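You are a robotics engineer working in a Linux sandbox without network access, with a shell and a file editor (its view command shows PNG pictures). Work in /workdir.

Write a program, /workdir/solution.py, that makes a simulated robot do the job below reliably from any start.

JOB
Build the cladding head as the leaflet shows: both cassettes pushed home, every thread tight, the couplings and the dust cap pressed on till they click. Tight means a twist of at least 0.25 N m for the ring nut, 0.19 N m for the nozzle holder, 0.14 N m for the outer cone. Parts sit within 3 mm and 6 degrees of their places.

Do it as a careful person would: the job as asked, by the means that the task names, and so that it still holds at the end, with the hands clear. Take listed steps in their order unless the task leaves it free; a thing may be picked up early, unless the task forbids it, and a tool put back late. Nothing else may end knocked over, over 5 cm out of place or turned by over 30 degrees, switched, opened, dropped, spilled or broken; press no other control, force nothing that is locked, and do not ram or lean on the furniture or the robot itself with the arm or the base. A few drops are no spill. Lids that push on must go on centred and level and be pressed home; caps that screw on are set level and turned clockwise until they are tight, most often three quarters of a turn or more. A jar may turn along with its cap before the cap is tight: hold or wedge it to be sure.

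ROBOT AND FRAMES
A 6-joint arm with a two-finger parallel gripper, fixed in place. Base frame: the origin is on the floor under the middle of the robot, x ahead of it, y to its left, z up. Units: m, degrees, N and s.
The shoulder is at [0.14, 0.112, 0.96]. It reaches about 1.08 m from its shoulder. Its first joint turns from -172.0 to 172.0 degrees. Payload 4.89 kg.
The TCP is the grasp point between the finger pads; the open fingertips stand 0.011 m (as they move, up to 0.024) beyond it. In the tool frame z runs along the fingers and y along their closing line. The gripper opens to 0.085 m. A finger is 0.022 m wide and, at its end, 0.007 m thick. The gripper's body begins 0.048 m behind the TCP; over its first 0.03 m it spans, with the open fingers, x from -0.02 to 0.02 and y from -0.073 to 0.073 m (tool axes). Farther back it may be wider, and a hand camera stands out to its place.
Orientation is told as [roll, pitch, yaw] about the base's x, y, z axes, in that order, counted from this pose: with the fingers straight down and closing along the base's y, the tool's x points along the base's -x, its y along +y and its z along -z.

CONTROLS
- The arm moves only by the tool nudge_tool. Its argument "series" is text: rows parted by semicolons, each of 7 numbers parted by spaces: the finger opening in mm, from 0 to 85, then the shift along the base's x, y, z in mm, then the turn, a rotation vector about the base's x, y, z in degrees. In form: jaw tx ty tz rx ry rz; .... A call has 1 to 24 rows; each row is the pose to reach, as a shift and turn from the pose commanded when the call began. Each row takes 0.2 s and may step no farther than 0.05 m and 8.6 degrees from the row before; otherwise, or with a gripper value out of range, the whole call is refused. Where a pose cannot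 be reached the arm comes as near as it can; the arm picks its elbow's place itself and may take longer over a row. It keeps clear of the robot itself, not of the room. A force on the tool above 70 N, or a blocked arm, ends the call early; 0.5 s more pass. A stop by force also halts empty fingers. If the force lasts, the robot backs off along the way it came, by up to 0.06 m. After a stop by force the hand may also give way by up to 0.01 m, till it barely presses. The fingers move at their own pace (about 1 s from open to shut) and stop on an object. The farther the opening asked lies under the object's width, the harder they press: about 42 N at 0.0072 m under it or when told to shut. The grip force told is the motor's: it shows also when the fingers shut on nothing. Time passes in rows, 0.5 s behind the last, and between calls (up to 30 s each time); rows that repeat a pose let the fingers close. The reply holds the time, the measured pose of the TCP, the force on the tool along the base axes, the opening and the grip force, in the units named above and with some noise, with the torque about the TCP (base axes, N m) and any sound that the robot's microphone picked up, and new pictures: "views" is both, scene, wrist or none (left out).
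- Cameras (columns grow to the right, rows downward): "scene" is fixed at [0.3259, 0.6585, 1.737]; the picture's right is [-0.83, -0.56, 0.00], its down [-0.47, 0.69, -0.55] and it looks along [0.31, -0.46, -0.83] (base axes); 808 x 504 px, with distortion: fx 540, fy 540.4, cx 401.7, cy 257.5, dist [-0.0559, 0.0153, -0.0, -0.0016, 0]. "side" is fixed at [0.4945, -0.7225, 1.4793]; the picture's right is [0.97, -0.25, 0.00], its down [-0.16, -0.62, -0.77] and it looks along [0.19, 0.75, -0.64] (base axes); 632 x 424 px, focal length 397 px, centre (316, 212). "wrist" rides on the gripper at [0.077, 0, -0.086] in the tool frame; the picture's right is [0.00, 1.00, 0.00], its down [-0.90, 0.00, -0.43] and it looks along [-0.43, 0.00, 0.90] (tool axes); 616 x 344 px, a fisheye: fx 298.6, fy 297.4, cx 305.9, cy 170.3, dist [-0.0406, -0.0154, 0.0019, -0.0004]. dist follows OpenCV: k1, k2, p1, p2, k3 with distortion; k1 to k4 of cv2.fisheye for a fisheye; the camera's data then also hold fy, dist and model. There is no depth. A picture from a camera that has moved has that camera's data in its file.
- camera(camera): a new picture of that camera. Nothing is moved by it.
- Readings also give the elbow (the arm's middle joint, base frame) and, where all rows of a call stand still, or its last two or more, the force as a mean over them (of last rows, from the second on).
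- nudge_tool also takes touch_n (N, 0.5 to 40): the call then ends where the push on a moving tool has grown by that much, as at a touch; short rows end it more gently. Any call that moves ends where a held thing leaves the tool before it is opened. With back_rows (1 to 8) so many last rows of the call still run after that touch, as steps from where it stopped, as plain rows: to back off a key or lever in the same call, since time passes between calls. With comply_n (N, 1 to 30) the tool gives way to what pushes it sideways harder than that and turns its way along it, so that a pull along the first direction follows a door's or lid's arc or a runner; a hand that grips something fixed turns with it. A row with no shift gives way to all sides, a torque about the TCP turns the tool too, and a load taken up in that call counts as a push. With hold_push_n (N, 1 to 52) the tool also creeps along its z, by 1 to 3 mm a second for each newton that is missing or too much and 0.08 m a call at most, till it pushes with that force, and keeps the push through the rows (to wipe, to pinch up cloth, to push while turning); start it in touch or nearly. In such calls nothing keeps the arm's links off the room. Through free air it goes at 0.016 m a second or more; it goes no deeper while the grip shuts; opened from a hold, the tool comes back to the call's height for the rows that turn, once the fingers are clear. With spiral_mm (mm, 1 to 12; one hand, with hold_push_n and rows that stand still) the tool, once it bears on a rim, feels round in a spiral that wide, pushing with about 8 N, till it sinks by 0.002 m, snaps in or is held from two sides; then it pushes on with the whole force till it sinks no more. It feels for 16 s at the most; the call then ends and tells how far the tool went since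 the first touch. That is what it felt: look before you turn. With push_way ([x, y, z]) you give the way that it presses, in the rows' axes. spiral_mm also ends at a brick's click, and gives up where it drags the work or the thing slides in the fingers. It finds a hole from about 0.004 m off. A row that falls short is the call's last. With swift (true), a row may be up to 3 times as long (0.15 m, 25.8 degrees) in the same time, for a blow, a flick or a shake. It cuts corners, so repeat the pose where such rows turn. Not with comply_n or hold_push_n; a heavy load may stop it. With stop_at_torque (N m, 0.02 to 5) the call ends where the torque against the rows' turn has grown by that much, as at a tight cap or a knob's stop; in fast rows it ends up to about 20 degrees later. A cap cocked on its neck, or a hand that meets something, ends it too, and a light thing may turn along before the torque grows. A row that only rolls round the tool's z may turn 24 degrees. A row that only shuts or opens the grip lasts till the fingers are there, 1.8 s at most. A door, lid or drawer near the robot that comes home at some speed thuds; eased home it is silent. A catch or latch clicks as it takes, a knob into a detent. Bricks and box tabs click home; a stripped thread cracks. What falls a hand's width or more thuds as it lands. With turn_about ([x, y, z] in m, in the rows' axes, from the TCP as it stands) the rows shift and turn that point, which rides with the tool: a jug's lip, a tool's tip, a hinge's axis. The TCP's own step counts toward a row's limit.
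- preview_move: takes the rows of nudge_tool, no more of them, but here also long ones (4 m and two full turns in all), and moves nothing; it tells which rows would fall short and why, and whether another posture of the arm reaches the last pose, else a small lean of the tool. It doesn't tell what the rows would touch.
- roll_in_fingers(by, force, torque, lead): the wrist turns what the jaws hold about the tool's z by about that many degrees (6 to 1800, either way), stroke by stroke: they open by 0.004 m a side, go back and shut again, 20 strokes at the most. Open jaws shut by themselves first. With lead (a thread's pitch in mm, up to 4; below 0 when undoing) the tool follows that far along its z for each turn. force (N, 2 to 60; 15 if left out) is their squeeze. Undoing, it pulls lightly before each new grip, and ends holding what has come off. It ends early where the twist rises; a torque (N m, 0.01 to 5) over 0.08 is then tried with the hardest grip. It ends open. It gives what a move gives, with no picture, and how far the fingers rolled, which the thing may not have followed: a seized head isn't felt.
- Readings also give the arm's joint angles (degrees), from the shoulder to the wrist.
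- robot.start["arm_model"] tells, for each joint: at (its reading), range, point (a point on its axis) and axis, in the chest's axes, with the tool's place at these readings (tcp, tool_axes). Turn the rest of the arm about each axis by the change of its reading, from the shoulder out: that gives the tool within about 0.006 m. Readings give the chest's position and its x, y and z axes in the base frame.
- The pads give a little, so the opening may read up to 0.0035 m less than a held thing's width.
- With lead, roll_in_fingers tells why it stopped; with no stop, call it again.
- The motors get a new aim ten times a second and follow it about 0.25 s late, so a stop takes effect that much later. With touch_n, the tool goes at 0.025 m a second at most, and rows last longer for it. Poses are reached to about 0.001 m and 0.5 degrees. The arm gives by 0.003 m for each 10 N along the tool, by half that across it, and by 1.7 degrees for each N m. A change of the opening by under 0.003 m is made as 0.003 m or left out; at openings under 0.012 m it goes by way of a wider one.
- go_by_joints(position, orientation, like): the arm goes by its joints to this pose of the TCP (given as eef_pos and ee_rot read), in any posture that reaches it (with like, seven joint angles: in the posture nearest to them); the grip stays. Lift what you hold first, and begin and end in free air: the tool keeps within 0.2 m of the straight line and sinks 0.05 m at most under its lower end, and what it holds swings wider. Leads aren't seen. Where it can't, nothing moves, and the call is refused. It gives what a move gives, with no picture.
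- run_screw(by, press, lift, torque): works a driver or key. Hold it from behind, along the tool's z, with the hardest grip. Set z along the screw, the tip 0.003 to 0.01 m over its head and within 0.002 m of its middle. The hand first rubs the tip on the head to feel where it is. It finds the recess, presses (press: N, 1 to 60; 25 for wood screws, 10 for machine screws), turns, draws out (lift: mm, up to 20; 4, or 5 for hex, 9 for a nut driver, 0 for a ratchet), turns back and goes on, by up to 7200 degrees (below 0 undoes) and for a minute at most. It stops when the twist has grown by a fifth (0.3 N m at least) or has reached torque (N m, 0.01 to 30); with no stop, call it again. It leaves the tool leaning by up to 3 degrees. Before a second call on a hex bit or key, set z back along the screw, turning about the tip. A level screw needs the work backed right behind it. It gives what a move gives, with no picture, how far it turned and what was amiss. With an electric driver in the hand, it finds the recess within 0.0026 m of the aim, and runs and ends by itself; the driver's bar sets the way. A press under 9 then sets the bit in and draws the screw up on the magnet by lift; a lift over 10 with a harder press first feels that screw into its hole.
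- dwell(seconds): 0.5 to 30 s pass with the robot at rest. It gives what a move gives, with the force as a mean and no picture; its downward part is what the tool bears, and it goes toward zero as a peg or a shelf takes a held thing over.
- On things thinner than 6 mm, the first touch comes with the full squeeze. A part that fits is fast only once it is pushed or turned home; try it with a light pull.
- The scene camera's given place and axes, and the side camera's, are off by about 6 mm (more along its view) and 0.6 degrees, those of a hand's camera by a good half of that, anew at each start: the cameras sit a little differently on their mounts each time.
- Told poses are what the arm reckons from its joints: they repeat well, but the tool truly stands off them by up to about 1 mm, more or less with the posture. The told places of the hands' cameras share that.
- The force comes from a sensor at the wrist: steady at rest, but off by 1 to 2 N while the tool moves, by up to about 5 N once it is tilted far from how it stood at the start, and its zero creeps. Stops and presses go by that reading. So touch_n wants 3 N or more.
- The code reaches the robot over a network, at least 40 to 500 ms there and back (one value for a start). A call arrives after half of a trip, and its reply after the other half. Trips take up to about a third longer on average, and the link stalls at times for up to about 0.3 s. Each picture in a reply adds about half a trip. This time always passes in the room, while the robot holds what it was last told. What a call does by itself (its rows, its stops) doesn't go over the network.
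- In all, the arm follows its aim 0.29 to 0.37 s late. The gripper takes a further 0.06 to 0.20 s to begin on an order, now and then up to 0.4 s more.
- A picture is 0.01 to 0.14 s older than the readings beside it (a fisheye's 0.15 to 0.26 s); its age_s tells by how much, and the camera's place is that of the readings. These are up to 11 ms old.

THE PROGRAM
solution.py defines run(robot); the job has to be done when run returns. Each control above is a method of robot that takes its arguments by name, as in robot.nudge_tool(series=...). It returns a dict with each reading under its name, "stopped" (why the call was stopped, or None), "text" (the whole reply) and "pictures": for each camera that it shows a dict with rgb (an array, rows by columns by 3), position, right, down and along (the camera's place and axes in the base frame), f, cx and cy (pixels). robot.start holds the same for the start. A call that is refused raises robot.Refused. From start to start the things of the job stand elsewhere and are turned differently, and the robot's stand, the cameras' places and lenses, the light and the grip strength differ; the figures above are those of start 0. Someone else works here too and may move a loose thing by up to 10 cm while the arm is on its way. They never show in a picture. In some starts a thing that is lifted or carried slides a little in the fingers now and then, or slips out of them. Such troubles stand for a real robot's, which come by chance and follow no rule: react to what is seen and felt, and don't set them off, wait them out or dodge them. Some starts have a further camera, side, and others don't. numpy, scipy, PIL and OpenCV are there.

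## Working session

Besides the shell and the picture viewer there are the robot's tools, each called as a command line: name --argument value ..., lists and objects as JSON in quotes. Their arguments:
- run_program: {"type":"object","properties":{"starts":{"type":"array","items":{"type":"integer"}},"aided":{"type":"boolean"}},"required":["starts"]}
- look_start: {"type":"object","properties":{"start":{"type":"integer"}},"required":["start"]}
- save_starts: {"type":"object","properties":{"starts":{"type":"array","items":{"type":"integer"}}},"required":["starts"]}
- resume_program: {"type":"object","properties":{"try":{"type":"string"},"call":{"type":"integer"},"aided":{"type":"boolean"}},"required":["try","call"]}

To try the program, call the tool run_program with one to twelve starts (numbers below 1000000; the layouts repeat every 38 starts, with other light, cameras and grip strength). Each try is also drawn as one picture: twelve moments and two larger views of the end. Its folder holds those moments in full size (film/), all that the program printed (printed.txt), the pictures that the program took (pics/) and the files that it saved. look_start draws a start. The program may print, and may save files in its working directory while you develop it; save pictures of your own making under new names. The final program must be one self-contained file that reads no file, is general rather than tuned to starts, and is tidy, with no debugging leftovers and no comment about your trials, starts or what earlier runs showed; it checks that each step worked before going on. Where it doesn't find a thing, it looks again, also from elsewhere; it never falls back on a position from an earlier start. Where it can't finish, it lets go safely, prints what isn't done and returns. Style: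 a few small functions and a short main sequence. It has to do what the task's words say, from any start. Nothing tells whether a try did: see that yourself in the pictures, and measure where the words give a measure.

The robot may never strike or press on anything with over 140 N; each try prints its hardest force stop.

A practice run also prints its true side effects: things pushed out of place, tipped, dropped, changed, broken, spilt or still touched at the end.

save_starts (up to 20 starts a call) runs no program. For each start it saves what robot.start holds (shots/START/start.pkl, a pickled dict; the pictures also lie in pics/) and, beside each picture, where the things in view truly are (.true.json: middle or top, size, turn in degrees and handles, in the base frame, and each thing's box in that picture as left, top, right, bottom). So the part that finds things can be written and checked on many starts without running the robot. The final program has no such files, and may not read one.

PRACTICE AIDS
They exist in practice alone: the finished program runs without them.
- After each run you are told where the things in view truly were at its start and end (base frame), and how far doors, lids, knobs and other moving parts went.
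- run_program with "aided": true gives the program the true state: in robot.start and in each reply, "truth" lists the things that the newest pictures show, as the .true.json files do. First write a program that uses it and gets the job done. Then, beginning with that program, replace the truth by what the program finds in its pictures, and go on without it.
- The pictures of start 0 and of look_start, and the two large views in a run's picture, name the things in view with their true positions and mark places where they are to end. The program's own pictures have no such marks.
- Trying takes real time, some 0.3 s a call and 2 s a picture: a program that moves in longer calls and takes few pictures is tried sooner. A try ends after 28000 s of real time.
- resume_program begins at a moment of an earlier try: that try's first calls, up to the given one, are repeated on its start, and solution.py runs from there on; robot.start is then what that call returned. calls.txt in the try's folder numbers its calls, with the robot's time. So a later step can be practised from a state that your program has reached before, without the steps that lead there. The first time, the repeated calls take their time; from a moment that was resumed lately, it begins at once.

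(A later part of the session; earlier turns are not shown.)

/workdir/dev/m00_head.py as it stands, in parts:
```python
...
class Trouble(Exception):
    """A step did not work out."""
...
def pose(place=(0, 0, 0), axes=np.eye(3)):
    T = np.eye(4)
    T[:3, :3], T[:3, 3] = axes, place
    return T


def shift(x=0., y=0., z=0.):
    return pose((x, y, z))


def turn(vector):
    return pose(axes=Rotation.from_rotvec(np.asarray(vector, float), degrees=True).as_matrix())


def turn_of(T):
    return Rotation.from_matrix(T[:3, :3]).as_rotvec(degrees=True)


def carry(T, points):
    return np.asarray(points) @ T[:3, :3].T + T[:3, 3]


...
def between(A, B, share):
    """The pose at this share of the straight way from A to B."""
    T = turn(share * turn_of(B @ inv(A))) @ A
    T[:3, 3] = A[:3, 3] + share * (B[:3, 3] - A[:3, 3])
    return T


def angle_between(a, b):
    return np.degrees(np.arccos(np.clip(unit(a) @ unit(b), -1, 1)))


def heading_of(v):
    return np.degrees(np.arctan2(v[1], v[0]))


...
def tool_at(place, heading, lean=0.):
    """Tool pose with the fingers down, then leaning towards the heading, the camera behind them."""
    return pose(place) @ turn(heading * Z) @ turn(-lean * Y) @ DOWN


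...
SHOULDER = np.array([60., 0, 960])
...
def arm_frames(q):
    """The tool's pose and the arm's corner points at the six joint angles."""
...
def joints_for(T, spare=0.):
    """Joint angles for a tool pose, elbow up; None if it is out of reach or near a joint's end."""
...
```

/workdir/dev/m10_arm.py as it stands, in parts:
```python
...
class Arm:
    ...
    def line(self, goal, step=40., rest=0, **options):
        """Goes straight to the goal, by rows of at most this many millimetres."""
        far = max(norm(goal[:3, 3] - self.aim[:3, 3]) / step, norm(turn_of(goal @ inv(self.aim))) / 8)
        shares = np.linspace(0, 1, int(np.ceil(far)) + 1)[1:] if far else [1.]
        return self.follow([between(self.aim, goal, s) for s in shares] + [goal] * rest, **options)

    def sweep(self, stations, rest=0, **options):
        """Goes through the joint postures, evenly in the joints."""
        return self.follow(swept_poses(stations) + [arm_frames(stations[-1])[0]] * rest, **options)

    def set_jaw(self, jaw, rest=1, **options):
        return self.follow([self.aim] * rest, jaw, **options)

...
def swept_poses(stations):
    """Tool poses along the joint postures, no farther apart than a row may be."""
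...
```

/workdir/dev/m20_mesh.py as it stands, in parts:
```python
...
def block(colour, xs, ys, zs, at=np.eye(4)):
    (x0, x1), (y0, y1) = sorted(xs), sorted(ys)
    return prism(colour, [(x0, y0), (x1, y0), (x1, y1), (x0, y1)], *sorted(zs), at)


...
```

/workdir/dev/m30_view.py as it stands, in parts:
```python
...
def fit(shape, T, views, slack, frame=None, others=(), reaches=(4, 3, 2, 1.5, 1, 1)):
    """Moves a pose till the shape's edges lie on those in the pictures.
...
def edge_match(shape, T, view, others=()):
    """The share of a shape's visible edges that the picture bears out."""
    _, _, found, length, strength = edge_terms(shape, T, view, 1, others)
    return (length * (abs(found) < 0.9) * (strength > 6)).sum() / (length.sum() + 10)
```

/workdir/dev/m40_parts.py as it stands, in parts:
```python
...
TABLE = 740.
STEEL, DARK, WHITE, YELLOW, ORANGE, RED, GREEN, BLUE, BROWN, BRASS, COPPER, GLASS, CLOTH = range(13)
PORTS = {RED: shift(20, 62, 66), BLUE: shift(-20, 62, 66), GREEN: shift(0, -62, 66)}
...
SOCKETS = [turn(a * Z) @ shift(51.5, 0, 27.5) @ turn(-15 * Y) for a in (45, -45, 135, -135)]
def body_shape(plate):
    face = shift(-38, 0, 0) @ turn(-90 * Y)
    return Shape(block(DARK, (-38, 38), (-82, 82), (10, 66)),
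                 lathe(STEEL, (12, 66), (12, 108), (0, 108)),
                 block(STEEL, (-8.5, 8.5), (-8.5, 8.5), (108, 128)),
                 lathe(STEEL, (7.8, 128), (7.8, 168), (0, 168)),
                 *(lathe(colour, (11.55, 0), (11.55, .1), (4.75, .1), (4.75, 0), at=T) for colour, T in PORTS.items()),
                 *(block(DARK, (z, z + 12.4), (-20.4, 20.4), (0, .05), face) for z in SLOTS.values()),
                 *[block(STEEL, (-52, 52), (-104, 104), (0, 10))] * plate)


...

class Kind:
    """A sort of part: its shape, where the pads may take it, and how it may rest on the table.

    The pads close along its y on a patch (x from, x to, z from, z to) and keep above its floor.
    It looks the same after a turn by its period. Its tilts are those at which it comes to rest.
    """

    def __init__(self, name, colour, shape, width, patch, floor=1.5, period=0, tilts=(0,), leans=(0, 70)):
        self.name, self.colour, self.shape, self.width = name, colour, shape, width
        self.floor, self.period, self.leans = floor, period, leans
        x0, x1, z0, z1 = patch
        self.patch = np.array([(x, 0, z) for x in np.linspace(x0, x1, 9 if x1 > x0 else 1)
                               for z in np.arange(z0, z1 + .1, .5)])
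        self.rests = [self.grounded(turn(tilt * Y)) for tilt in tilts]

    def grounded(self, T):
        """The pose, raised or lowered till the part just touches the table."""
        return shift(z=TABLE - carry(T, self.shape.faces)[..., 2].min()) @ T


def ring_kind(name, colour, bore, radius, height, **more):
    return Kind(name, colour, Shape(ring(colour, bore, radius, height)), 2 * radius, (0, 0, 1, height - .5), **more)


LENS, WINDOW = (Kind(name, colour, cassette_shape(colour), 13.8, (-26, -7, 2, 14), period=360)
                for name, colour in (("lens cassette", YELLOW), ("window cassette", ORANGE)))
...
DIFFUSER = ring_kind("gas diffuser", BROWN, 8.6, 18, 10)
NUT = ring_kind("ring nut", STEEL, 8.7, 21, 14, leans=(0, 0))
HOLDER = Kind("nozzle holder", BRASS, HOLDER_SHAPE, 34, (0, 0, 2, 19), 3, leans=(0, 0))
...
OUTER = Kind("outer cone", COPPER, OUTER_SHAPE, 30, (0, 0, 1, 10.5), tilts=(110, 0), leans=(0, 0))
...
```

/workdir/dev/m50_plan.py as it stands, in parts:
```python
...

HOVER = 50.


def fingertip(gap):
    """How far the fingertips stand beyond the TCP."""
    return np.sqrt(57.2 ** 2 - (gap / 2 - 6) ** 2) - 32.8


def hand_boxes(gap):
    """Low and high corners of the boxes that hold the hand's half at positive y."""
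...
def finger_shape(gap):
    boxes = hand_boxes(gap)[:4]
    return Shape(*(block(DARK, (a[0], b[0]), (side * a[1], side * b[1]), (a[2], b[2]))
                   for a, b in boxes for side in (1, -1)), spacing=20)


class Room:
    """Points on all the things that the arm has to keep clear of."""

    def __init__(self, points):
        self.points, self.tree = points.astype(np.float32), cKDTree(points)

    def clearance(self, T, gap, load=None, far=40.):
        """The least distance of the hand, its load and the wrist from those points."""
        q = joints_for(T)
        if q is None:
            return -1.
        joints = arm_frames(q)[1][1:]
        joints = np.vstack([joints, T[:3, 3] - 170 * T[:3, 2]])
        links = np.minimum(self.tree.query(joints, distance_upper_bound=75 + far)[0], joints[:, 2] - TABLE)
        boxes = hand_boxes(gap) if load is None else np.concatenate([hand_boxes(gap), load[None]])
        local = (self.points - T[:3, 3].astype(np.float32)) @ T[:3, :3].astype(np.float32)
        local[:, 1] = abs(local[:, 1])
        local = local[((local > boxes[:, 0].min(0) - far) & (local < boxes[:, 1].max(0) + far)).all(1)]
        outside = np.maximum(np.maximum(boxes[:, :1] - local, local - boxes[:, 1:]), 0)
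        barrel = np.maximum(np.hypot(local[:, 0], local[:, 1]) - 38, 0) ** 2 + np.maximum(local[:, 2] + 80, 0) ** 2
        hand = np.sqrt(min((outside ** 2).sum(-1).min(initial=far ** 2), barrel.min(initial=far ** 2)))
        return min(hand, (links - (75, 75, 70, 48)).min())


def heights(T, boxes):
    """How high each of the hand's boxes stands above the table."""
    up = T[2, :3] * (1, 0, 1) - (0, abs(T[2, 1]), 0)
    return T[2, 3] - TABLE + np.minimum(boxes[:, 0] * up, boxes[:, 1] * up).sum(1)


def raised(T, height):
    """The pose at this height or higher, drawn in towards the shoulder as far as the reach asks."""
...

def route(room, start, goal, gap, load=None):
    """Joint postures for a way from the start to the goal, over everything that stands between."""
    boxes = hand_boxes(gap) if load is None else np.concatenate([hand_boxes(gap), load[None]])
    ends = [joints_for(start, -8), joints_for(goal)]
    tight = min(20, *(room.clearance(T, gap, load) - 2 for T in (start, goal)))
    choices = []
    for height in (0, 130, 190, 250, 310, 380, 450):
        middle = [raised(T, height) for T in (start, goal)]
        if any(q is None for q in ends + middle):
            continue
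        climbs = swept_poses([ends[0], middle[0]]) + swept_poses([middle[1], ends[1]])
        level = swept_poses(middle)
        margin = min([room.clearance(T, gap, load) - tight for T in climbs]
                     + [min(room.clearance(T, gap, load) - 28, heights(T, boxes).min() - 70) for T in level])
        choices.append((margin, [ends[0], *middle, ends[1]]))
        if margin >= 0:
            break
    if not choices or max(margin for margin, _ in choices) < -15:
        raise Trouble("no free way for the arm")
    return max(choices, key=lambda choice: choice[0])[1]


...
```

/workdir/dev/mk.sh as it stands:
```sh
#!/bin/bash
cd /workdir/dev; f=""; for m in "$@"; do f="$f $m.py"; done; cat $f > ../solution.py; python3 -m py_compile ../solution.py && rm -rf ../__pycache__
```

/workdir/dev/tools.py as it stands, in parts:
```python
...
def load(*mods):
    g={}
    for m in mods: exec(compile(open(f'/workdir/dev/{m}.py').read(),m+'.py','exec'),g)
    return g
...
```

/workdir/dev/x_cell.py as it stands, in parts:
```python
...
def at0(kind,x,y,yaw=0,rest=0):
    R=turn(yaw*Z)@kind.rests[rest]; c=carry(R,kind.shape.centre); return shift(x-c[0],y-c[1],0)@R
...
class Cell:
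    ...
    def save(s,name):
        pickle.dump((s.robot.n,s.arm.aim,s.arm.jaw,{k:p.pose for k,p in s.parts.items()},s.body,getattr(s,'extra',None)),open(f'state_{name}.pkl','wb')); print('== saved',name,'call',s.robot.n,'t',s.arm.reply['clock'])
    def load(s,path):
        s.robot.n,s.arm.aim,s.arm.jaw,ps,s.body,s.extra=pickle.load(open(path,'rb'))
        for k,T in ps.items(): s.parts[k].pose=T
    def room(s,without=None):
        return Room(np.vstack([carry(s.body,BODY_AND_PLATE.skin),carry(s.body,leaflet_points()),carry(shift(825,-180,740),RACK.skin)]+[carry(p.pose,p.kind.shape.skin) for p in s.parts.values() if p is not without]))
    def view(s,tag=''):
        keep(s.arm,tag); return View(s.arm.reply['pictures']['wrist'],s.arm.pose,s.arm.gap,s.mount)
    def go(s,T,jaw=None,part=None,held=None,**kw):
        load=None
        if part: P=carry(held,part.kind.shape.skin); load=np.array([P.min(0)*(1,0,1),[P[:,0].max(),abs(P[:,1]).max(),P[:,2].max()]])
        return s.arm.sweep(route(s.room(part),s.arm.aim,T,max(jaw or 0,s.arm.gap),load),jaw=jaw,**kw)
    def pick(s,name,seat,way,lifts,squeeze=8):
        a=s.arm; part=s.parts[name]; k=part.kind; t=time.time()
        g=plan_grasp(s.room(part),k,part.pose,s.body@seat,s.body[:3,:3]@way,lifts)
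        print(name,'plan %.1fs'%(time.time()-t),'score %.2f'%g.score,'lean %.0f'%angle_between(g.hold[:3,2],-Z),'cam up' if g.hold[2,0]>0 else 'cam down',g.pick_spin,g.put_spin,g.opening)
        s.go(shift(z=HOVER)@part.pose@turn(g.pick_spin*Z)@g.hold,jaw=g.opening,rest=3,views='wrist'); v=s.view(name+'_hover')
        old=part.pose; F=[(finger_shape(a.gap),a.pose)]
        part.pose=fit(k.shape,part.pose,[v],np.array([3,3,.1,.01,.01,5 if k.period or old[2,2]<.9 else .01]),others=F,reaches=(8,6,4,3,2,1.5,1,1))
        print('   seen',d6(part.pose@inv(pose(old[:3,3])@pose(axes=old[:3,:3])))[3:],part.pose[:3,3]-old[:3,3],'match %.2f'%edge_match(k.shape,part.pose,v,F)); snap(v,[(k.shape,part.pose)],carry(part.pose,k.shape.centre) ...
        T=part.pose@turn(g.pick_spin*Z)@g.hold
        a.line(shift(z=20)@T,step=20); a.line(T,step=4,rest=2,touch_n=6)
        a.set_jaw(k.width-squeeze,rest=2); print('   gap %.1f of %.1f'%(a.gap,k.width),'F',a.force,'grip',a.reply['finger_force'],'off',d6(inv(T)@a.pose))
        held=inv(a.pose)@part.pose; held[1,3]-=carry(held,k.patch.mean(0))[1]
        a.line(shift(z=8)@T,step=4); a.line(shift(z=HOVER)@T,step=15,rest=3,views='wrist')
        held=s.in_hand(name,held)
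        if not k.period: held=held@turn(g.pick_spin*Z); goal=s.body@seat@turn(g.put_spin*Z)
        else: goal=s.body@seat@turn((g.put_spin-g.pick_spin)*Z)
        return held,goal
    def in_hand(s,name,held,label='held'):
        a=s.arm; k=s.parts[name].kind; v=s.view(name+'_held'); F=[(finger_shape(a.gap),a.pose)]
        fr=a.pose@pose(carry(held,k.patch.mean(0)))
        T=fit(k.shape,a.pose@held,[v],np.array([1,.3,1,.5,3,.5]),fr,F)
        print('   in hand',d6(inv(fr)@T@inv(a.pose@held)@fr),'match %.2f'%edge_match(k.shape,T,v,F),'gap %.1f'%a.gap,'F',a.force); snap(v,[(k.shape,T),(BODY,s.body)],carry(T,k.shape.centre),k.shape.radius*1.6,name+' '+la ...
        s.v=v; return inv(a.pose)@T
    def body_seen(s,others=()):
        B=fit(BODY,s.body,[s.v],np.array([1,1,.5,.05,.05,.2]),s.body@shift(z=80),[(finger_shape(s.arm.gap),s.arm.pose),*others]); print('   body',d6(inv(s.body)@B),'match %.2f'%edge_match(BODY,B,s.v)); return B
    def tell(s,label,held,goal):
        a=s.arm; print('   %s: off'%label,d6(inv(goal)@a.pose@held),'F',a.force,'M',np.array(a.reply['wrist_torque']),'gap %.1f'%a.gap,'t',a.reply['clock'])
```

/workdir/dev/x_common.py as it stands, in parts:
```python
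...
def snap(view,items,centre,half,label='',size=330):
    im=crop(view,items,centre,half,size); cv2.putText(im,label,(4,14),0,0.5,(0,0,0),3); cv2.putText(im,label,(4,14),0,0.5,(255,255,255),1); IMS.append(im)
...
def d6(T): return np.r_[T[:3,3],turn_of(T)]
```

```bash
cd /workdir; python3 - <<'E'
s=open('dev/m50_plan.py').read()
a=s.index('class Room:'); b=s.index('def heights(')
s=s[:a]+'''def hand_distance(local, boxes, far):
    """The least distance of points, given in the tool's frame, from the hand."""
    x, y, z = local.T[0], abs(local.T[1]), local.T[2]
    low, high = boxes[:, 0].min(0) - far, boxes[:, 1].max(0) + far
    near = (z < high[2]) & (y < high[1]) & (x > low[0]) & (x < high[0]) & (z > -290)
    x, y, z, boxes = x[near], y[near], z[near], boxes.astype(np.float32)
    squares = sum(np.maximum(np.maximum(boxes[:, 0, k, None] - v, v - boxes[:, 1, k, None]), 0) ** 2
                  for k, v in enumerate((x, y, z)))
    barrel = np.maximum(np.hypot(x, y) - 40, 0) ** 2 + np.maximum(z + 80, 0) ** 2
    return float(np.sqrt(min(squares.min(initial=far ** 2), barrel.min(initial=far ** 2))))


class Room:
    """Points on all the things that the arm has to keep clear of."""

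    def __init__(self, points):
        self.points, self.tree = points.T.astype(np.float32, order="C"), cKDTree(points)

    def clearance(self, T, boxes, far=40.):
        """The least distance of the hand's boxes and the wrist from those points."""
        q = joints_for(T, -8)
        if q is None:
            return -1.
        joints = arm_frames(q)[1][1:]
        links = np.minimum(self.tree.query(joints, distance_upper_bound=75 + far)[0], joints[:, 2] - TABLE) - 72
        back = inv(T).astype(np.float32)
        return min(hand_distance((back[:3, :3] @ self.points + back[:3, 3:]).T, boxes, far), links.min())


'''+s[b:]
a=s.index('def route(')
s=s[:a]+'''def route(room, start, goal, boxes):
    """Joint postures for a way from the start to the goal, over everything that stands between."""
    ends = [joints_for(start, -8), joints_for(goal)]
    tight = min(20, *(room.clearance(T, boxes) - 2 for T in (start, goal)))
    choices = []
    for height in (0, 130, 190, 250, 310, 380, 450):
        middle = [raised(T, height) for T in (start, goal)]
        if any(q is None for q in ends + middle):
            continue
        climbs = swept_poses([ends[0], middle[0]]) + swept_poses([middle[1], ends[1]])
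        margin = min([room.clearance(T, boxes) - tight for T in climbs]
                     + [min(room.clearance(T, boxes) - 28, heights(T, boxes).min() - 70) for T in swept_poses(middle)])
        choices.append((margin, [ends[0], *middle, ends[1]]))
        if margin >= 0:
            break
    if not choices or max(margin for margin, _ in choices) < -15:
        raise Trouble("no free way for the arm")
    return max(choices, key=lambda choice: choice[0])[1]


# ---------------------------------------------------------------- choosing a grasp

Hold = namedtuple("Hold", "score tool width middle")
Grasp = namedtuple("Grasp", "score hold start goal opening")


def pad_hold(patch, width, axes, floors):
    """The pose of a tool with these axes that covers most of a patch with its pads, above all the floors.

    A floor is a plane (normal, offset). Also gives the share of the patch that is covered.
    """
    tip = fingertip(width - 3)
    x, depth = (v.ravel() for v in np.meshgrid(np.arange(-10, 10.1, .5), np.arange(-3, 16.1, .5)))
    offsets = np.c_[x, 0 * x, tip - depth]
    spots = offsets[:, None] + (patch - patch.mean(0)) @ axes
    covered = (np.clip((10.5 - abs(spots[..., 0])) / 2, 0, 1) * np.clip((tip - spots[..., 2]) / 1.5, 0, 1)).mean(1)
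    places = patch.mean(0) - offsets @ axes.T
    for normal, offset in floors:
        lowest = places @ normal + tip * axes[:, 2] @ normal - 11 * abs(axes[:, 0] @ normal)
        covered[lowest < offset] = -1
    best = np.argmax(covered - 0.004 * abs(x) - 0.002 * depth)
    return pose(places[best], axes), covered[best]


def table_floor(T, spare=1.5):
    return T[2, :3], TABLE + spare - T[2, 3]


def holds_on(kind, start, floors, leans, grips):
    """Ways to hold a part that rests at the start, the best first; leans count from its own axis."""
    tilt, found = np.degrees(np.arctan2(-start[2, 0], start[2, 2])), []
    for (twist, width, patch), lean in itertools.product(grips, leans):
        level_lean = lean - tilt * (twist == 0)
        axes = turn(-tilt * Y * (twist != 0)) @ tool_at((0, 0, 0), twist, lean)
        if abs(level_lean) > 62:
            continue
        tool, covered = pad_hold(patch, width, axes[:3, :3], [table_floor(start), *floors])
        length = covered * max(np.ptp(patch[:, 2]), 5)
        if length < 2.8 or hand_distance(carry(inv(tool), kind.shape.skin), hand_boxes(width + 7), 5) < 2:
            continue
        for flip in (0, 180):
            score = min(length, 10) / 8 - (lean ** 2 + level_lean ** 2) / 4000 - (flip == 0) * abs(lean) / 150
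            found.append(Hold(score, tool @ turn(flip * Z), width, patch.mean(0)))
    return sorted(found, key=lambda hold: -hold.score)


def comfort(room, poses, boxes):
    """Scores a row of tool poses: 0 with ample room and reach, less if tight, None if impossible."""
    low = heights(poses[0], boxes)
    if low[0] < 0.5 or low[1:].min() < 3:
        return None
    postures = [joints_for(T, 2) for T in poses]
    if any(q is None for q in postures) or np.ptp(postures, axis=0).max() > 90:
        return None
    room_left = low[2:].min()
    for T in poses:
        room_left = min(room_left, room.clearance(T, boxes, far=9))
        if room_left < 1.2:
            return None
    q = np.array(postures)
    strain = max(0, 32 - q[:, 2].min()) / 18 + max(0, abs(q[:, 4] - 90).max() - 45) / 25 + (q[:, 5] ** 2).max() / 1e5
    return -(max(0, 8 - room_left) / 4) ** 2 - strain


def best_pose(room, poses, tool, opening, offsets):
    """The score and the pose of a part at which a tool, coming by these offsets, holds it best."""
    boxes = hand_boxes(opening)
    scores = [comfort(room, [pose(offset) @ T @ tool for offset in offsets], boxes) for T in poses]
    return max(((s, T) for s, T in zip(scores, poses) if s is not None), key=lambda c: c[0], default=(None, None))


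def spun(kind, T):
    """The poses at which a part looks the same as at T."""
    return [T @ turn(spin * Z) for spin in np.arange(0, 360, kind.period or 15)]


def plan_grasp(room, kind, start, holds, goals, offsets):
    """The best grasp that takes a part from its start and brings it to one of the goals by these offsets."""
    starts, best = spun(kind, start) if start[2, 2] > 0.9 else [start], None
    for hold, margin in sorted(itertools.product(holds, (14, 7)), key=lambda c: -c[0].score - c[1] / 10):
        score = hold.score - (14 - margin) / 10
        if best and score < best.score + 0.1:
            break
        taking, taken = best_pose(room, starts, hold.tool, hold.width + margin, np.outer((0, 18, HOVER), Z))
        if taking is not None and not (best and score + taking < best.score):
            putting, put = best_pose(room, goals, hold.tool, hold.width + 7, offsets)
            if putting is not None and not (best and score + taking + putting < best.score):
                best = Grasp(score + taking + putting, hold, taken, put, hold.width + margin)
    return best


def plan_fitting(room, kind, start, goal, offsets):
    """A grasp that brings a part straight to its place."""
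    floor = kind.floor - (0 if start[2, 2] > 0.9 else 6)
    holds = holds_on(kind, start, [(Z, floor)], kind.leans, kind.grips)
    return plan_grasp(room, kind, start, holds, spun(kind, goal), offsets)


def plan_staging(room, kind, start, spots):
    """A grasp that sets a part down on one of the spots, turned so that it is handy there."""
    tilt, choices = np.degrees(np.arctan2(-start[2, 0], start[2, 2])), []
    standing, stand_up = abs(tilt) < 25, kind is OUTER and abs(tilt) > 25
    headings = (45, -45, 75, -75) if kind.period == 360 else range(0, 360, 30) if standing or stand_up else (135, -135)
    for rest_tilt in (0, 12, 22) if stand_up else ():
        rest = kind.grounded(turn(rest_tilt * Y))
        choices.append((rest, holds_on(kind, start, [table_floor(rest)], range(45, 76, 5), kind.grips), 2 - rest_tilt / 25))
    leans = range(-50 * (kind.period == 360 or not standing), 151, 5)
    rest = kind.grounded(turn((0 if standing else min(kind.tilts, key=lambda t: abs(t - tilt))) * Y))
    choices.append((rest, holds_on(kind, start, [table_floor(rest)], leans, kind.grips + kind.spare_grips(standing)), -3))
    for rest, holds, bonus in choices:
        goals = [shift(*spot) @ turn((heading_of(spot - SHOULDER[:2]) + h) * Z)
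                 @ pose(-carry(rest, kind.shape.centre) * (1, 1, 0)) @ rest for spot in spots for h in headings]
        grasp = plan_grasp(room, kind, start, holds, goals, np.outer((0, 18, HOVER), Z))
        yield grasp and grasp._replace(score=grasp.score + bonus * stand_up)
'''
open('dev/m50_plan.py','w').write(s)
s=open('dev/m40_parts.py').read()
a=s.index('class Kind:'); b=s.index('    def grounded')
s=s[:a]+'''def patch_points(xs, zs):
    return np.array([(x, 0, z) for x in np.linspace(*xs, 9 if xs[0] < xs[1] else 1) for z in np.arange(zs[0], zs[1] + .1, .5)])


class Kind:
    """A sort of part: its shape, where the pads may take it, and how it may rest on the table.

    The pads close along its y on a band between two heights, and keep above its floor. It looks the
    same after a turn by its period (0: any). Its tilts are those at which it comes to rest. It can
    be fitted by a hand at one of its leans.
    """

    def __init__(self, name, colour, shape, width, band, floor=1.5, period=0, tilts=(0,), leans=range(0, 71, 5),
                 span=(0, 0)):
        self.name, self.colour, self.shape = name, colour, shape
        self.floor, self.period, self.tilts, self.leans = floor, period, tilts, leans
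        self.grips = [(twist, width, patch_points(span, band)) for twist in ((0, 45) if period == 90 else (0,))]
        self.rests = [self.grounded(turn(tilt * Y)) for tilt in tilts]

    def spare_grips(self, standing):
        """Grips that are good enough to move it: a cassette by its sides, a lying part by its ends."""
        if self.period == 360:
            return [(0, 40, patch_points((8, 30), (2, 12)))]
        middle = self.shape.centre + np.array([(x, y, 0) for x in np.arange(-3, 3.1, .5) for y in (-2, 0, 2)])
        return [] if standing else [(twist, 2 * self.shape.centre[2], middle) for twist in (90, -90)]

'''+s[b:]
s=s.replace("(0, 0, 1, height - .5)","(1, height - .5)").replace("13.8, (-26, -7, 2, 14), period=360","13.8, (2, 14), period=360, span=(-26, -7)")
import re
s=re.sub(r"\(0, 0, ([\d.]+), ([\d.]+)\)(, [\d.]+|, tilts)",r"(\1, \2)\3",s).replace("leans=(0, 0)","leans=(0,)")
s=s.replace("                 *[block(STEEL, (-52, 52), (-104, 104), (0, 10))] * plate)","                 *[block(STEEL, (-52, 52), (-104, 104), (0, 10))] * plate, spacing=1.5 + plate)")
open('dev/m40_parts.py','w').write(s)
E
tail -18 dev/m40_parts.py
cat > /tmp/t3.py <<'E'
exec(open('/workdir/dev/tools.py').read())
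for m in ('m10_arm','m40_parts','m50_plan','x_common','x_cell'): exec(open(f'/workdir/dev/{m}.py').read())
class R: start=pickle.load(open('/workdir/shots/0/start.pkl','rb')); Refused=Exception
c=Cell(R)
CAR=shift(z=108)
SEATS=dict(lens=(shift(-38,0,18.55),-X,(0,35,70)),window=(shift(-38,0,42.55),-X,(0,35,70)),red=(PORTS[RED]@shift(z=-11),Z,(0,25)),blue=(PORTS[BLUE]@shift(z=-11),Z,(0,25)),green=(PORTS[GREEN]@shift(z=-11),Z,(0,25)),
 insul=(shift(z=66),Z,(0,35,70,112)),jacket=(shift(z=76),Z,(0,35,70,102)),spacer=(shift(z=98),Z,(0,40,80)),carrier=(CAR,Z,(0,35,70)),diff=(shift(z=132.4),Z,(0,46)),nut=(shift(z=142.4),Z,(0,36)),holder=(shift(z=156.4),Z,(0,22)),
 inner=(shift(z=178),Z,(0,16)),outer=(shift(z=176.4),Z,(0,48)),**{f'j{i}':(CAR@S@shift(z=-15),S[:3,2],(0,25)) for i,S in enumerate(SOCKETS)},cap=(shift(z=204),Z,(0,20)))
def desc(g): 
    if g is None: return None
    A,B=g.start@g.hold.tool,g.goal@g.hold.tool
    return 's=%.2f w=%.0f open=%.0f pick %.0f%s put %.0f%s'%(g.score,g.hold.width,g.opening,angle_between(A[:3,2],-Z),'u' if A[2,0]>0 else 'd',angle_between(B[:3,2],-Z),'u' if B[2,0]>0 else 'd')+' q %s %s'%(joints_for(A).round(),joints_for(B).round())
if __name__=='__main__':
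  for n,(seat,way,lifts) in SEATS.items():
    p=c.parts[n]; room=c.room(p); t=time.time(); goal=c.body@seat; off=np.outer(lifts,c.body[:3,:3]@way)
    g=plan_fitting(room,p.kind,p.pose,goal,off); print(n,'%.1fs'%(time.time()-t),desc(g))
    if g is None or g.score<-3:
        t=time.time(); G=list(plan_staging(room,p.kind,p.pose,[np.array([650.,360])]))
        for g in G: print('   stage %.1fs'%(time.time()-t),desc(g))
    p.pose=goal
E
python3 /tmp/t3.py
```

```text
    return Kind(name, colour, Shape(ring(colour, bore, radius, height)), 2 * radius, (1, height - .5), **more)


LENS, WINDOW = (Kind(name, colour, cassette_shape(colour), 13.8, (2, 14), period=360, span=(-26, -7))
                for name, colour in (("lens cassette", YELLOW), ("window cassette", ORANGE)))
COUPLINGS = [Kind(name + " coupling", colour, coupling_shape(colour), 15.8, (15, 33), 11, tilts=(90, 0, 180))
             for name, colour in (("red", RED), ("blue", BLUE), ("green", GREEN))]
INSULATOR = ring_kind("insulator ring", WHITE, 12.5, 26, 10)
JACKET = ring_kind("cooling jacket", BLUE, 12.5, 28, 22)
SPACER = ring_kind("spacer ring", DARK, 12.5, 23, 10)
CARRIER = Kind("jet carrier", STEEL, carrier_shape(), 44.2, (11, 24), 11.5, period=90)
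DIFFUSER = ring_kind("gas diffuser", BROWN, 8.6, 18, 10)
NUT = ring_kind("ring nut", STEEL, 8.7, 21, 14, leans=(0,))
HOLDER = Kind("nozzle holder", BRASS, HOLDER_SHAPE, 34, (2, 19), 3, leans=(0,))
INNER = Kind("inner cone", BRASS, INNER_SHAPE, 16, (9, 15.5), 7.5, tilts=(0, 106))
OUTER = Kind("outer cone", COPPER, OUTER_SHAPE, 30, (1, 10.5), tilts=(110, 0), leans=(0,))
JET = Kind("powder jet", COPPER, JET_SHAPE, 14.2, (17.5, 28.5), 17, tilts=(0, 80, 106))
CAP = Kind("dust cap", RED, CAP_SHAPE, 19.8, (2, 13), 3)
lens 0.1s None
   stage 0.3s s=0.78 w=40 open=54 pick 0u put 0u q [ -2.  38.  99. 137.  90. -29.] [ 20.  43.  89. 132.  90.  94.]
window 0.1s None
   stage 0.3s s=0.78 w=40 open=54 pick 0u put 0u q [-20.  33. 108. 142.  90. -25.] [ 20.  43.  89. 132.  90.  94.]
red 0.3s s=-2.42 w=16 open=30 pick 55u put 35d q [-50.  54. 115. 221.  69. 165.] [ 10.  46.  88. 167. 104.  21.]
blue 0.3s s=-2.40 w=16 open=30 pick 55u put 35d q [-29.  54. 138. 241.  62. 158.] [  0.  41. 100. 172.  73. -25.]
green 0.3s s=-2.04 w=16 open=30 pick 45d put 45u q [-11.  40. 117. 164. 135.  80.] [-18.  50.  70. 104.  48.  66.]
insul 1.9s s=-1.35 w=52 open=66 pick 35u put 35u q [29. 69. 35. 70. 82. 11.] [-7. 58. 49. 84. 63. 47.]
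jacket 0.8s s=0.39 w=56 open=70 pick 35u put 35u q [  21.   69.   44.  120.  124. -101.] [-7. 58. 49. 83. 63. 47.]
spacer 1.8s s=-0.86 w=46 open=60 pick 20u put 20u q [  9.  44.  84. 108.  92.  -6.] [-2. 56. 45. 83. 81. 27.]
carrier 0.1s s=1.01 w=44 open=58 pick 15d put 15d q [ 28.  72.  34. 120.  87. -13.] [ -2.  40.  78. 129.  79. -46.]
diff 1.4s s=-0.76 w=36 open=50 pick 0u put 0u q [ 20.  61.  53. 114.  90.   5.] [  1.  44.  64. 109.  90.   1.]
nut 0.1s None
   stage 0.7s None
holder 0.1s s=0.52 w=34 open=48 pick 0u put 0u q [  9.  44.  88. 131.  90.  -6.] [  1.  43.  62. 105.  90.   1.]
inner 1.2s s=-1.43 w=16 open=30 pick 5u put 5u q [ -6.  53.  68. 122.  95. -96.] [ 1. 44. 55. 94. 90.  1.]
outer 0.0s None
   stage 0.1s None
   stage 0.1s None
   stage 0.1s None
   stage 0.1s s=-3.90 w=30 open=44 pick 25d put 25d q [ -4.  64.  47. 103. 114. 109.] [ 18.  40. 107. 172.  85. -12.]
j0 1.2s s=-0.30 w=14 open=28 pick 5u put 10d q [-6. 68. 35. 98. 90. -6.] [  1.  45.  65. 117.  83. -43.]
j1 1.2s s=-0.49 w=14 open=28 pick 5d put 10u q [-23.  69.  35. 109.  89.  -8.] [   1.   45.   65.  117.   97. -134.]
j2 1.4s s=-0.33 w=14 open=28 pick 5d put 10u q [-11.  36. 101. 142.  90.   4.] [  1.  44.  63. 100.  83.  46.]
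j3 1.5s s=-0.33 w=14 open=28 pick 5d put 10u q [-30.  32. 109. 146.  90.   0.] [  1.  44.  63. 100.  97. -43.]
cap 0.3s s=0.77 w=20 open=34 pick 0u put 0u q [-37.  36. 103. 139.  90.  -7.] [ 1. 42. 58. 99. 90. 31.]
```

```bash
cd /workdir; python3 - <<'E'
s=open('dev/m50_plan.py').read()
old=s[s.index('def comfort('):s.index('def best_pose(')]
new='''def comfort(room, poses, boxes):
    """Scores a row of tool poses: 0 with ample room and reach, less if tight, None if impossible."""
    low = heights(poses[0], boxes)
    if low[0] < 0.5 or low[1:].min() < 3:
        return None
    postures = [joints_for(T, 2) for T in poses]
    if any(q is None for q in postures) or np.ptp(postures, axis=0).max() > 90:
        return None
    if room.clearance(poses[0], boxes, far=1) < 0.4:
        return None
    room_left = low[2:].min()
    for T in poses[1:]:
        room_left = min(room_left, room.clearance(T, boxes, far=8))
        if room_left < 1.2:
            return None
    q = np.array(postures)
    strain = max(0, 32 - q[:, 2].min()) / 18 + max(0, abs(q[:, 4] - 90).max() - 45) / 25 + (q[:, 5] ** 2).max() / 1e5
    return -(max(0, 7 - room_left) / 3.5) ** 2 - strain


'''
s=s.replace(old,new).replace("np.outer((0, 18, HOVER), Z)","FROM_ABOVE").replace("HOVER = 50.\n","HOVER = 50.\nFROM_ABOVE = np.outer((0, 5, 22, HOVER), Z)\n")
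open('dev/m50_plan.py','w').write(s)
s=open('/tmp/t3.py').read()
s=s.replace("off=np.outer(lifts,","off=np.outer((0,5)+lifts[1:],")
open('/tmp/t3.py','w').write(s)
E
cat > /tmp/t4.py <<'E'
__name__='x'
exec(open('/tmp/t3.py').read())
c.parts['lens'].pose=c.body@SEATS['lens'][0]
p=c.parts['window']; k=p.kind; room=c.room(p); goal=c.body@SEATS['window'][0]
for h in holds_on(k,p.pose,[(Z,k.floor)],k.leans,k.grips)[:14]:
    A=p.pose@h.tool; B=goal@h.tool
    print(round(h.score,2),round(angle_between(A[:3,2],-Z)),joints_for(A),round(room.clearance(A,hand_boxes(28)),1),joints_for(B),round(room.clearance(B,hand_boxes(20)),1))
E
python3 /tmp/t4.py
```

```text
(no output)
```

```bash
cd /workdir; python3 - <<'E'
s=open('dev/m50_plan.py').read()
s=s.replace("for (twist, width, patch), lean in","for (twist, width, patch, fences), lean in").replace("[table_floor(start), *floors])","[table_floor(start), *floors, *fences])")
open('dev/m50_plan.py','w').write(s)
s=open('dev/m40_parts.py').read()
s=s.replace("self.grips = [(twist, width, patch_points(span, band)) for twist in ((0, 45) if period == 90 else (0,))]",
"self.grips = [(twist, width, patch_points(span, band), [(-X, 7.2)] * (period == 360))\n                      for twist in ((0, 45) if period == 90 else (0,))]")
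s=s.replace("patch_points((8, 30), (2, 12)))]","patch_points((8, 30), (2, 12)), [(X, 3)])]").replace("2 * self.shape.centre[2], middle)","2 * self.shape.centre[2], middle, [])")
open('dev/m40_parts.py','w').write(s)
E
python3 /tmp/t3.py
```

```text
lens 0.2s None
   stage 0.3s s=1.09 w=14 open=28 pick 0u put 0u q [ -1.  42.  92. 133.  90. -28.] [ 17.  42.  91. 133.  90.  91.]
window 0.1s s=0.70 w=14 open=28 pick 5d put 5d q [-18.  38.  97. 131.  92. 157.] [  1.  41.  87. 133.  90.   1.]
red 0.1s s=0.05 w=16 open=30 pick 45d put 45u q [-48.  48. 114. 204.  73. -18.] [ 18.  68.  35.  85. 132. -65.]
blue 0.1s s=0.05 w=16 open=30 pick 45d put 45u q [-26.  44. 137. 222.  68. -24.] [ 19.  61.  49.  91. 132. -64.]
green 0.1s s=0.02 w=16 open=30 pick 45d put 45u q [-11.  40. 117. 164. 135.  80.] [-18.  50.  70. 104.  48.  66.]
insul 1.0s s=0.07 w=52 open=66 pick 35u put 35u q [29. 69. 35. 70. 82. 11.] [-7. 58. 49. 84. 63. 47.]
jacket 0.7s s=0.51 w=56 open=70 pick 35u put 35u q [  21.   69.   44.  120.  124. -101.] [-7. 58. 49. 83. 63. 47.]
spacer 0.1s s=0.86 w=46 open=60 pick 0d put 0d q [  8.  37. 102. 139.  90.  -7.] [  1.  46.  66. 113.  90.   1.]
carrier 0.1s s=1.01 w=44 open=58 pick 15d put 15d q [ 28.  72.  34. 120.  87. -13.] [ -2.  40.  78. 129.  79. -46.]
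diff 0.1s s=0.86 w=36 open=50 pick 0d put 0d q [ 20.  61.  53. 114.  90.   5.] [  1.  44.  64. 109.  90.   1.]
nut 0.1s None
   stage 0.7s None
holder 0.1s s=1.25 w=34 open=48 pick 0d put 0d q [  9.  44.  88. 131.  90.  -6.] [  1.  43.  62. 105.  90.   1.]
inner 0.2s s=0.70 w=16 open=30 pick 5u put 5u q [ -6.  53.  67. 120.  95. -81.] [ 1. 44. 55. 94. 90.  1.]
outer 0.0s None
   stage 0.2s None
   stage 0.2s None
   stage 0.2s None
   stage 0.2s s=-3.90 w=30 open=44 pick 25d put 25d q [ -4.  64.  47. 103. 114. 109.] [ 18.  40. 107. 172.  85. -12.]
j0 0.3s s=1.14 w=14 open=28 pick 10u put 5d q [-8. 68. 35. 97. 82. 52.] [  2.  47.  60. 111.  87. -43.]
j1 0.3s s=1.05 w=14 open=28 pick 10u put 5d q [-25.  69.  35. 108.  81. 110.] [  0.  46.  62. 111.  94.  45.]
j2 0.3s s=1.10 w=14 open=28 pick 10d put 5u q [-11.  36. 105. 150.  91.   4.] [  2.  42.  66. 105.  86.  47.]
j3 0.3s s=1.11 w=14 open=28 pick 10d put 5u q [-30.  32. 112. 154.  90.   0.] [  0.  42.  68. 106.  94. -45.]
cap 0.1s s=1.08 w=20 open=34 pick 0d put 0d q [-37.  36. 103. 139.  90.  -7.] [ 1. 42. 58. 99. 90.  1.]
```

```bash
cd /workdir; python3 - <<'E'
s=open('dev/x_cell.py').read()
a=s.index('    def go('); b=s.index('    def in_hand(')
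s=s[:a]+'''    def go(s,T,jaw=None,part=None,held=None,**kw):
        boxes=hand_boxes(max(jaw or 0,s.arm.gap))
        if part: P=carry(held,part.kind.shape.skin); boxes=np.concatenate([boxes,[[P.min(0)*(1,0,1),[P[:,0].max(),abs(P[:,1]).max(),P[:,2].max()]]]])
        return s.arm.sweep(route(s.room(part),s.arm.aim,T,boxes),jaw=jaw,**kw)
    def take(s,name,g,squeeze=8):
        a=s.arm; part=s.parts[name]; k=part.kind; part.pose=g.start; A,B=g.start@g.hold.tool,g.goal@g.hold.tool
        print(name,'s=%.2f w=%.0f open=%.0f pick %.0f%s put %.0f%s'%(g.score,g.hold.width,g.opening,angle_between(A[:3,2],-Z),'u' if A[2,0]>0 else 'd',angle_between(B[:3,2],-Z),'u' if B[2,0]>0 else 'd'))
        s.go(shift(z=HOVER)@A,jaw=g.opening,rest=3,views='wrist'); v=s.view(name+'_hover')
        cen=carry(part.pose,k.shape.centre); tr=[t for t in a.reply.get('truth',[]) if t['name']==k.name]
        if tr:
            t=min(tr,key=lambda t:norm(1000*np.array(t['centre'])-cen))
            if norm(1000*np.array(t['centre'][:2])-cen[:2])>6:
                print('   MOVED',t); part.pose=at0(k,*(1000*np.array(t['centre'][:2])),t['yaw']+(180 if t['tilt']>45 else 90 if k.period==360 else 0)); return None
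        old=part.pose; F=[(finger_shape(a.gap),a.pose)]
        part.pose=fit(k.shape,part.pose,[v],np.array([3,3,.1,.01,.01,5 if k.period or old[2,2]<.9 else .01]),others=F,reaches=(8,6,4,3,2,1.5,1,1))
        print('   seen',part.pose[:3,3]-old[:3,3],turn_of(part.pose@inv(old)),'match %.2f'%edge_match(k.shape,part.pose,v,F))
        T=part.pose@g.hold.tool
        a.line(shift(z=20)@T,step=20); a.line(T,step=4,rest=2,touch_n=6)
        a.set_jaw(g.hold.width-squeeze,rest=2); print('   gap %.1f of %.1f'%(a.gap,g.hold.width),'F',a.force,'grip',a.reply['finger_force'],'off',d6(inv(T)@a.pose))
        held=inv(a.pose)@part.pose; held[1,3]-=carry(held,g.hold.middle)[1]
        a.line(shift(z=8)@T,step=4); a.line(shift(z=HOVER)@T,step=15,rest=3,views='wrist')
        s.mid=g.hold.middle
        return s.in_hand(name,held)
    def stage(s,name,spots):
        a=s.arm; part=s.parts[name]; k=part.kind
        g=max((g for g in plan_staging(s.room(part),k,part.pose,np.array(spots,float)) if g),key=lambda g:g.score); print('staging')
        held=s.take(name,g)
        if held is None: return
        T=g.goal@g.hold.tool; s.go(shift(z=HOVER)@T,part=part,held=held); low=carry(T@held,k.shape.skin)[:,2].min()-TABLE
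        a.line(shift(z=8-low)@T,step=15); a.line(shift(z=-2-low)@T,step=2,touch_n=4); print('   down',a.pose[2,3]-T[2,3],low)
        P=a.pose@held; a.set_jaw(g.opening,rest=2); a.line(shift(z=HOVER)@a.aim,step=12,rest=3,views='wrist')
        if P[2,2]>.85: cen=carry(P,k.shape.centre); P=at0(k,cen[0],cen[1],heading_of(P[:3,0]),k.tilts.index(0))
        v=s.view('staged'); F=[(finger_shape(a.gap),a.pose)]
        part.pose=fit(k.shape,P,[v],np.array([3,3,.1,.01,.01,5 if k.period or P[2,2]<.9 else .01]),others=F,reaches=(8,6,4,3,2,1.5,1,1)); print('   staged',part.pose[:3,3]-P[:3,3],'match %.2f'%edge_match(k.shape,part.pose,v,F))
        snap(v,[(k.shape,part.pose)],carry(part.pose,k.shape.centre),k.shape.radius*1.6,name+' staged')
    def pick(s,name,seat,way,lifts,squeeze=8,spots=((650,360),)):
        part=s.parts[name]
        for _ in range(5):
            g=plan_fitting(s.room(part),part.kind,part.pose,s.body@seat,np.outer((0,5)+lifts[1:],s.body[:3,:3]@way))
            if g is None: s.stage(name,spots); continue
            held=s.take(name,g,squeeze)
            if held is not None: return held,g.goal
'''+s[b:]
s=s.replace("carry(held,k.patch.mean(0))","carry(held,s.mid)").replace("getattr(s,'extra',None))","getattr(s,'extra',None),getattr(s,'mid',None))").replace("s.body,s.extra=","s.body,s.extra,s.mid=")
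open('dev/x_cell.py','w').write(s)
E
dev/mk.sh m00_head m10_arm m20_mesh m30_view m40_parts m50_plan x_common x_cell x2
```

```text
(no output)
```

run_program --starts '[0]' --aided true

```text
start 0: the program ran to its end; ended at 126 s after 41 calls; force stops 0; side effects: none; picture: runs/009_start0/film.png
truly, at the start (base frame, m): lens cassette middle [0.7, 0.108, 0.747], turned 117.0 degrees; window cassette middle [0.652, -0.073, 0.747], turned 95.0 degrees; insulator ring middle [0.611, 0.493, 0.745], turned 137.0 degrees; cooling jacket middle [0.884, 0.306, 0.751], turned 43.0 degrees; spacer ring middle [0.65, 0.216, 0.745], turned -90.0 degrees; jet carrier middle [0.822, 0.566, 0.755], turned 86.0 degrees; gas diffuser middle [0.795, 0.409, 0.745], turned -98.0 degrees; inner cone middle [0.844, 0.032, 0.758], turned 54.0 degrees; powder jet middle [0.927, 0.046, 0.764], turned -91.0 degrees; powder jet middle [0.937, -0.225, 0.764], turned -65.0 degrees; powder jet middle [0.707, 0.008, 0.764], turned 55.0 degrees; powder jet middle [0.638, -0.178, 0.764], turned -5.0 degrees; blue coupling middle [0.63, -0.019, 0.748], turned 6.0 degrees; red coupling middle [0.672, -0.369, 0.748], turned -24.0 degrees; green coupling middle [0.588, -0.155, 0.748], turned -94.0 degrees; ring nut middle [0.908, 0.173, 0.747], turned -82.0 degrees
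truly, at the end (base frame, m): lens cassette middle [0.802, 0.151, 0.765], turned -90.0 degrees; window cassette middle [0.802, 0.15, 0.789], turned -90.0 degrees; insulator ring middle [0.611, 0.493, 0.745], turned 137.0 degrees; cooling jacket middle [0.884, 0.306, 0.751], turned 43.0 degrees; spacer ring middle [0.65, 0.216, 0.745], turned -90.0 degrees; jet carrier middle [0.822, 0.566, 0.755], turned 86.0 degrees; gas diffuser middle [0.795, 0.409, 0.745], turned -98.0 degrees; inner cone middle [0.844, 0.032, 0.758], turned 54.0 degrees; powder jet middle [0.927, 0.046, 0.764], turned -91.0 degrees; powder jet middle [0.937, -0.225, 0.764], turned -65.0 degrees; powder jet middle [0.707, 0.008, 0.764], turned 55.0 degrees; powder jet middle [0.638, -0.178, 0.764], turned -5.0 degrees; blue coupling middle [0.63, -0.019, 0.748], turned 6.0 degrees; red coupling middle [0.672, -0.369, 0.748], turned -24.0 degrees; green coupling middle [0.588, -0.155, 0.748], turned -94.0 degrees; ring nut middle [0.908, 0.173, 0.747], turned -82.0 degrees
 F [-0.5  0.5 -0.5]
   body [-0.06 -0.   -0.05 -0.   -0.    0.  ] match 0.35
   pre: off [-65.98  -0.53   0.12  -0.09   0.03  -0.19] F [-0.5  0.5 -0.5] M [-0.08 -0.01 -0.01] gap 14.0 t 53.9
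== saved lens_pre call 19 t 53.9
   in1: off [-44.93  -0.37   0.04   0.21  -0.27  -0.13] F [-0.4  0.2 -0.8] M [ 0.05 -0.02  0.03] gap 14.0 t 57.9
      [21 nudge_tool] stopped in row 14: touch
   in2: off [-0.72 -0.1   0.11  0.11  0.33  0.15] F [-0.8 -0.1 -0.3] M [-0.01  0.    0.  ] gap 14.0 t 61.6
   home: off [ 2.16  0.03 -0.97 -0.08  1.83  0.21] F [-27.3  -2.5   4.4] M [-0.08  0.37  0.01] gap 14.0 t 64.3
   in hand [ 1.15  0.16  0.88  0.02 -1.6   0.09] match 0.47 gap 14.0 F [-27.3  -2.5   4.4]
   eased: off [ 2.14 -0.02 -0.86  0.01  1.03  0.23] F [-3.4 -0.1 -1. ] M [0.02 0.23 0.03] gap 14.0 t 66.2
   final [-0.47  0.1  -0.03 -0.35  0.19 -0.11]
== saved lens call 25 t 70.3
window s=0.70 w=14 open=28 pick 5d put 5d
   seen [-0.11 -0.11 -0.  ] [ 0.   -0.   -0.06] match 0.81
   gap 14.0 of 13.8 F [-0.2 -0.7  0.4] grip 28.1 off [ 0.95 -0.08 -0.38 -0.2  -1.    0.04]
   in hand [-0.08 -0.11 -0.09 -0.03  0.32 -0.02] match 0.64 gap 14.0 F [-0.4 -0.2 -1.1]
   in hand [ 0.12 -0.05  0.11  0.01  0.02 -0.03] match 0.66 gap 14.0 F [-0.5  0.3 -0.9]
   body [-0.06  0.   -0.03  0.   -0.   -0.  ] match 0.29
   pre: off [-64.54   0.05   0.23  -0.09  -0.66  -0.12] F [-0.5  0.3 -0.9] M [-0.04 -0.01 -0.04] gap 14.0 t 97.5
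== saved window_pre call 34 t 97.5
      [35 nudge_tool] stopped in row 7: touch
   in1: off [-55.73   0.55   0.25  -0.09  -0.46  -0.12] F [-0.3  0.  -2.8] M [-0.05  0.13 -0.08] gap 14.0 t 100.2
      [36 nudge_tool] the tool went since the first touch: [0.0, -0.0007, 0.0] | stopped in row 4: it sank and bears again, or is held from two sides; the commanded pose is now the measured one
   spiral: off [ 0.12 -0.49  0.64 -0.58 -0.16  0.13] F [-1.5  0.8 -0.6] M [-0.01  0.   -0.04] gap 14.0 t 114.4
   in hand [ 0.31 -0.01  0.01 -0.    1.48 -0.01] match 0.55 gap 14.0 F [-1.5  0.8 -0.6]
   in2: off [ 0.18 -0.53  0.53 -0.58  0.14  0.03] F [-8.6  1.8 -0.2] M [-0.05  0.06 -0.11] gap 14.0 t 116.3
   home: off [ 3.2  -0.69 -0.52 -0.58  1.34  0.14] F [-26.7   0.5   2.8] M [-0.05  0.49 -0.09] gap 14.0 t 119.0
   in hand [-0.71  0.06 -0.7   0.02  0.56  0.01] match 0.34 gap 14.0 F [-26.7   0.5   2.8]
   eased: off [ 2.99 -0.59 -0.92 -0.58  0.54  0.13] F [-4.5  1.  -2.7] M [ 0.    0.27 -0.07] gap 14.0 t 120.9
   final [-0.17 -0.29 -0.09 -0.01 -0.16  0.45]
== saved window call 41 t 125.3
```

```bash
cd /workdir; head -14 runs/009_start0/printed.txt; cat runs/009_start0/calls.txt | sed -n 20,26p | cut -c1-220
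```

```text
staging
lens s=1.09 w=14 open=28 pick 0u put 0u
   seen [-0.05  0.04  0.02] [-0.    0.   -0.01] match 0.98
   gap 14.0 of 13.8 F [-0.6  0.  -0.2] grip 34.8 off [ 0.27 -0.23 -0.38 -0.2  -0.2   0.29]
   in hand [-0.23 -0.03 -0.1  -0.08  0.01  0.19] match 0.88 gap 14.0 F [ 0.2 -1.  -0.9]
      [9 nudge_tool] stopped in row 5: touch
   down 0.20314693971340603 -0.27945540638768307
   staged [-0.06  0.02  0.04] match 0.98
lens s=0.76 w=14 open=28 pick 10d put 10d
   seen [ 0.11 -0.34  0.  ] [ 0.    0.   -0.07] match 0.76
   gap 14.0 of 13.8 F [-0.5  0.3  0.1] grip 28.7 off [-0.05 -0.45 -0.2  -0.16 -0.2   0.24]
   in hand [-0.02 -0.17 -0.44 -0.05  0.2  -0.04] match 0.69 gap 14.0 F [-0.5  0.2 -0.9]
   in hand [ 0.13 -0.01 -0.14  0.03  0.23 -0.05] match 0.75 gap 14.0 F [-0.5  0.5 -0.5]
   body [-0.06 -0.   -0.05 -0.   -0.    0.  ] match 0.35
20 57.9 s nudge_tool
21 61.6 s nudge_tool
22 64.3 s nudge_tool
23 66.2 s nudge_tool
24 68.1 s nudge_tool
25 70.3 s nudge_tool
26 76.6 s nudge_tool
```

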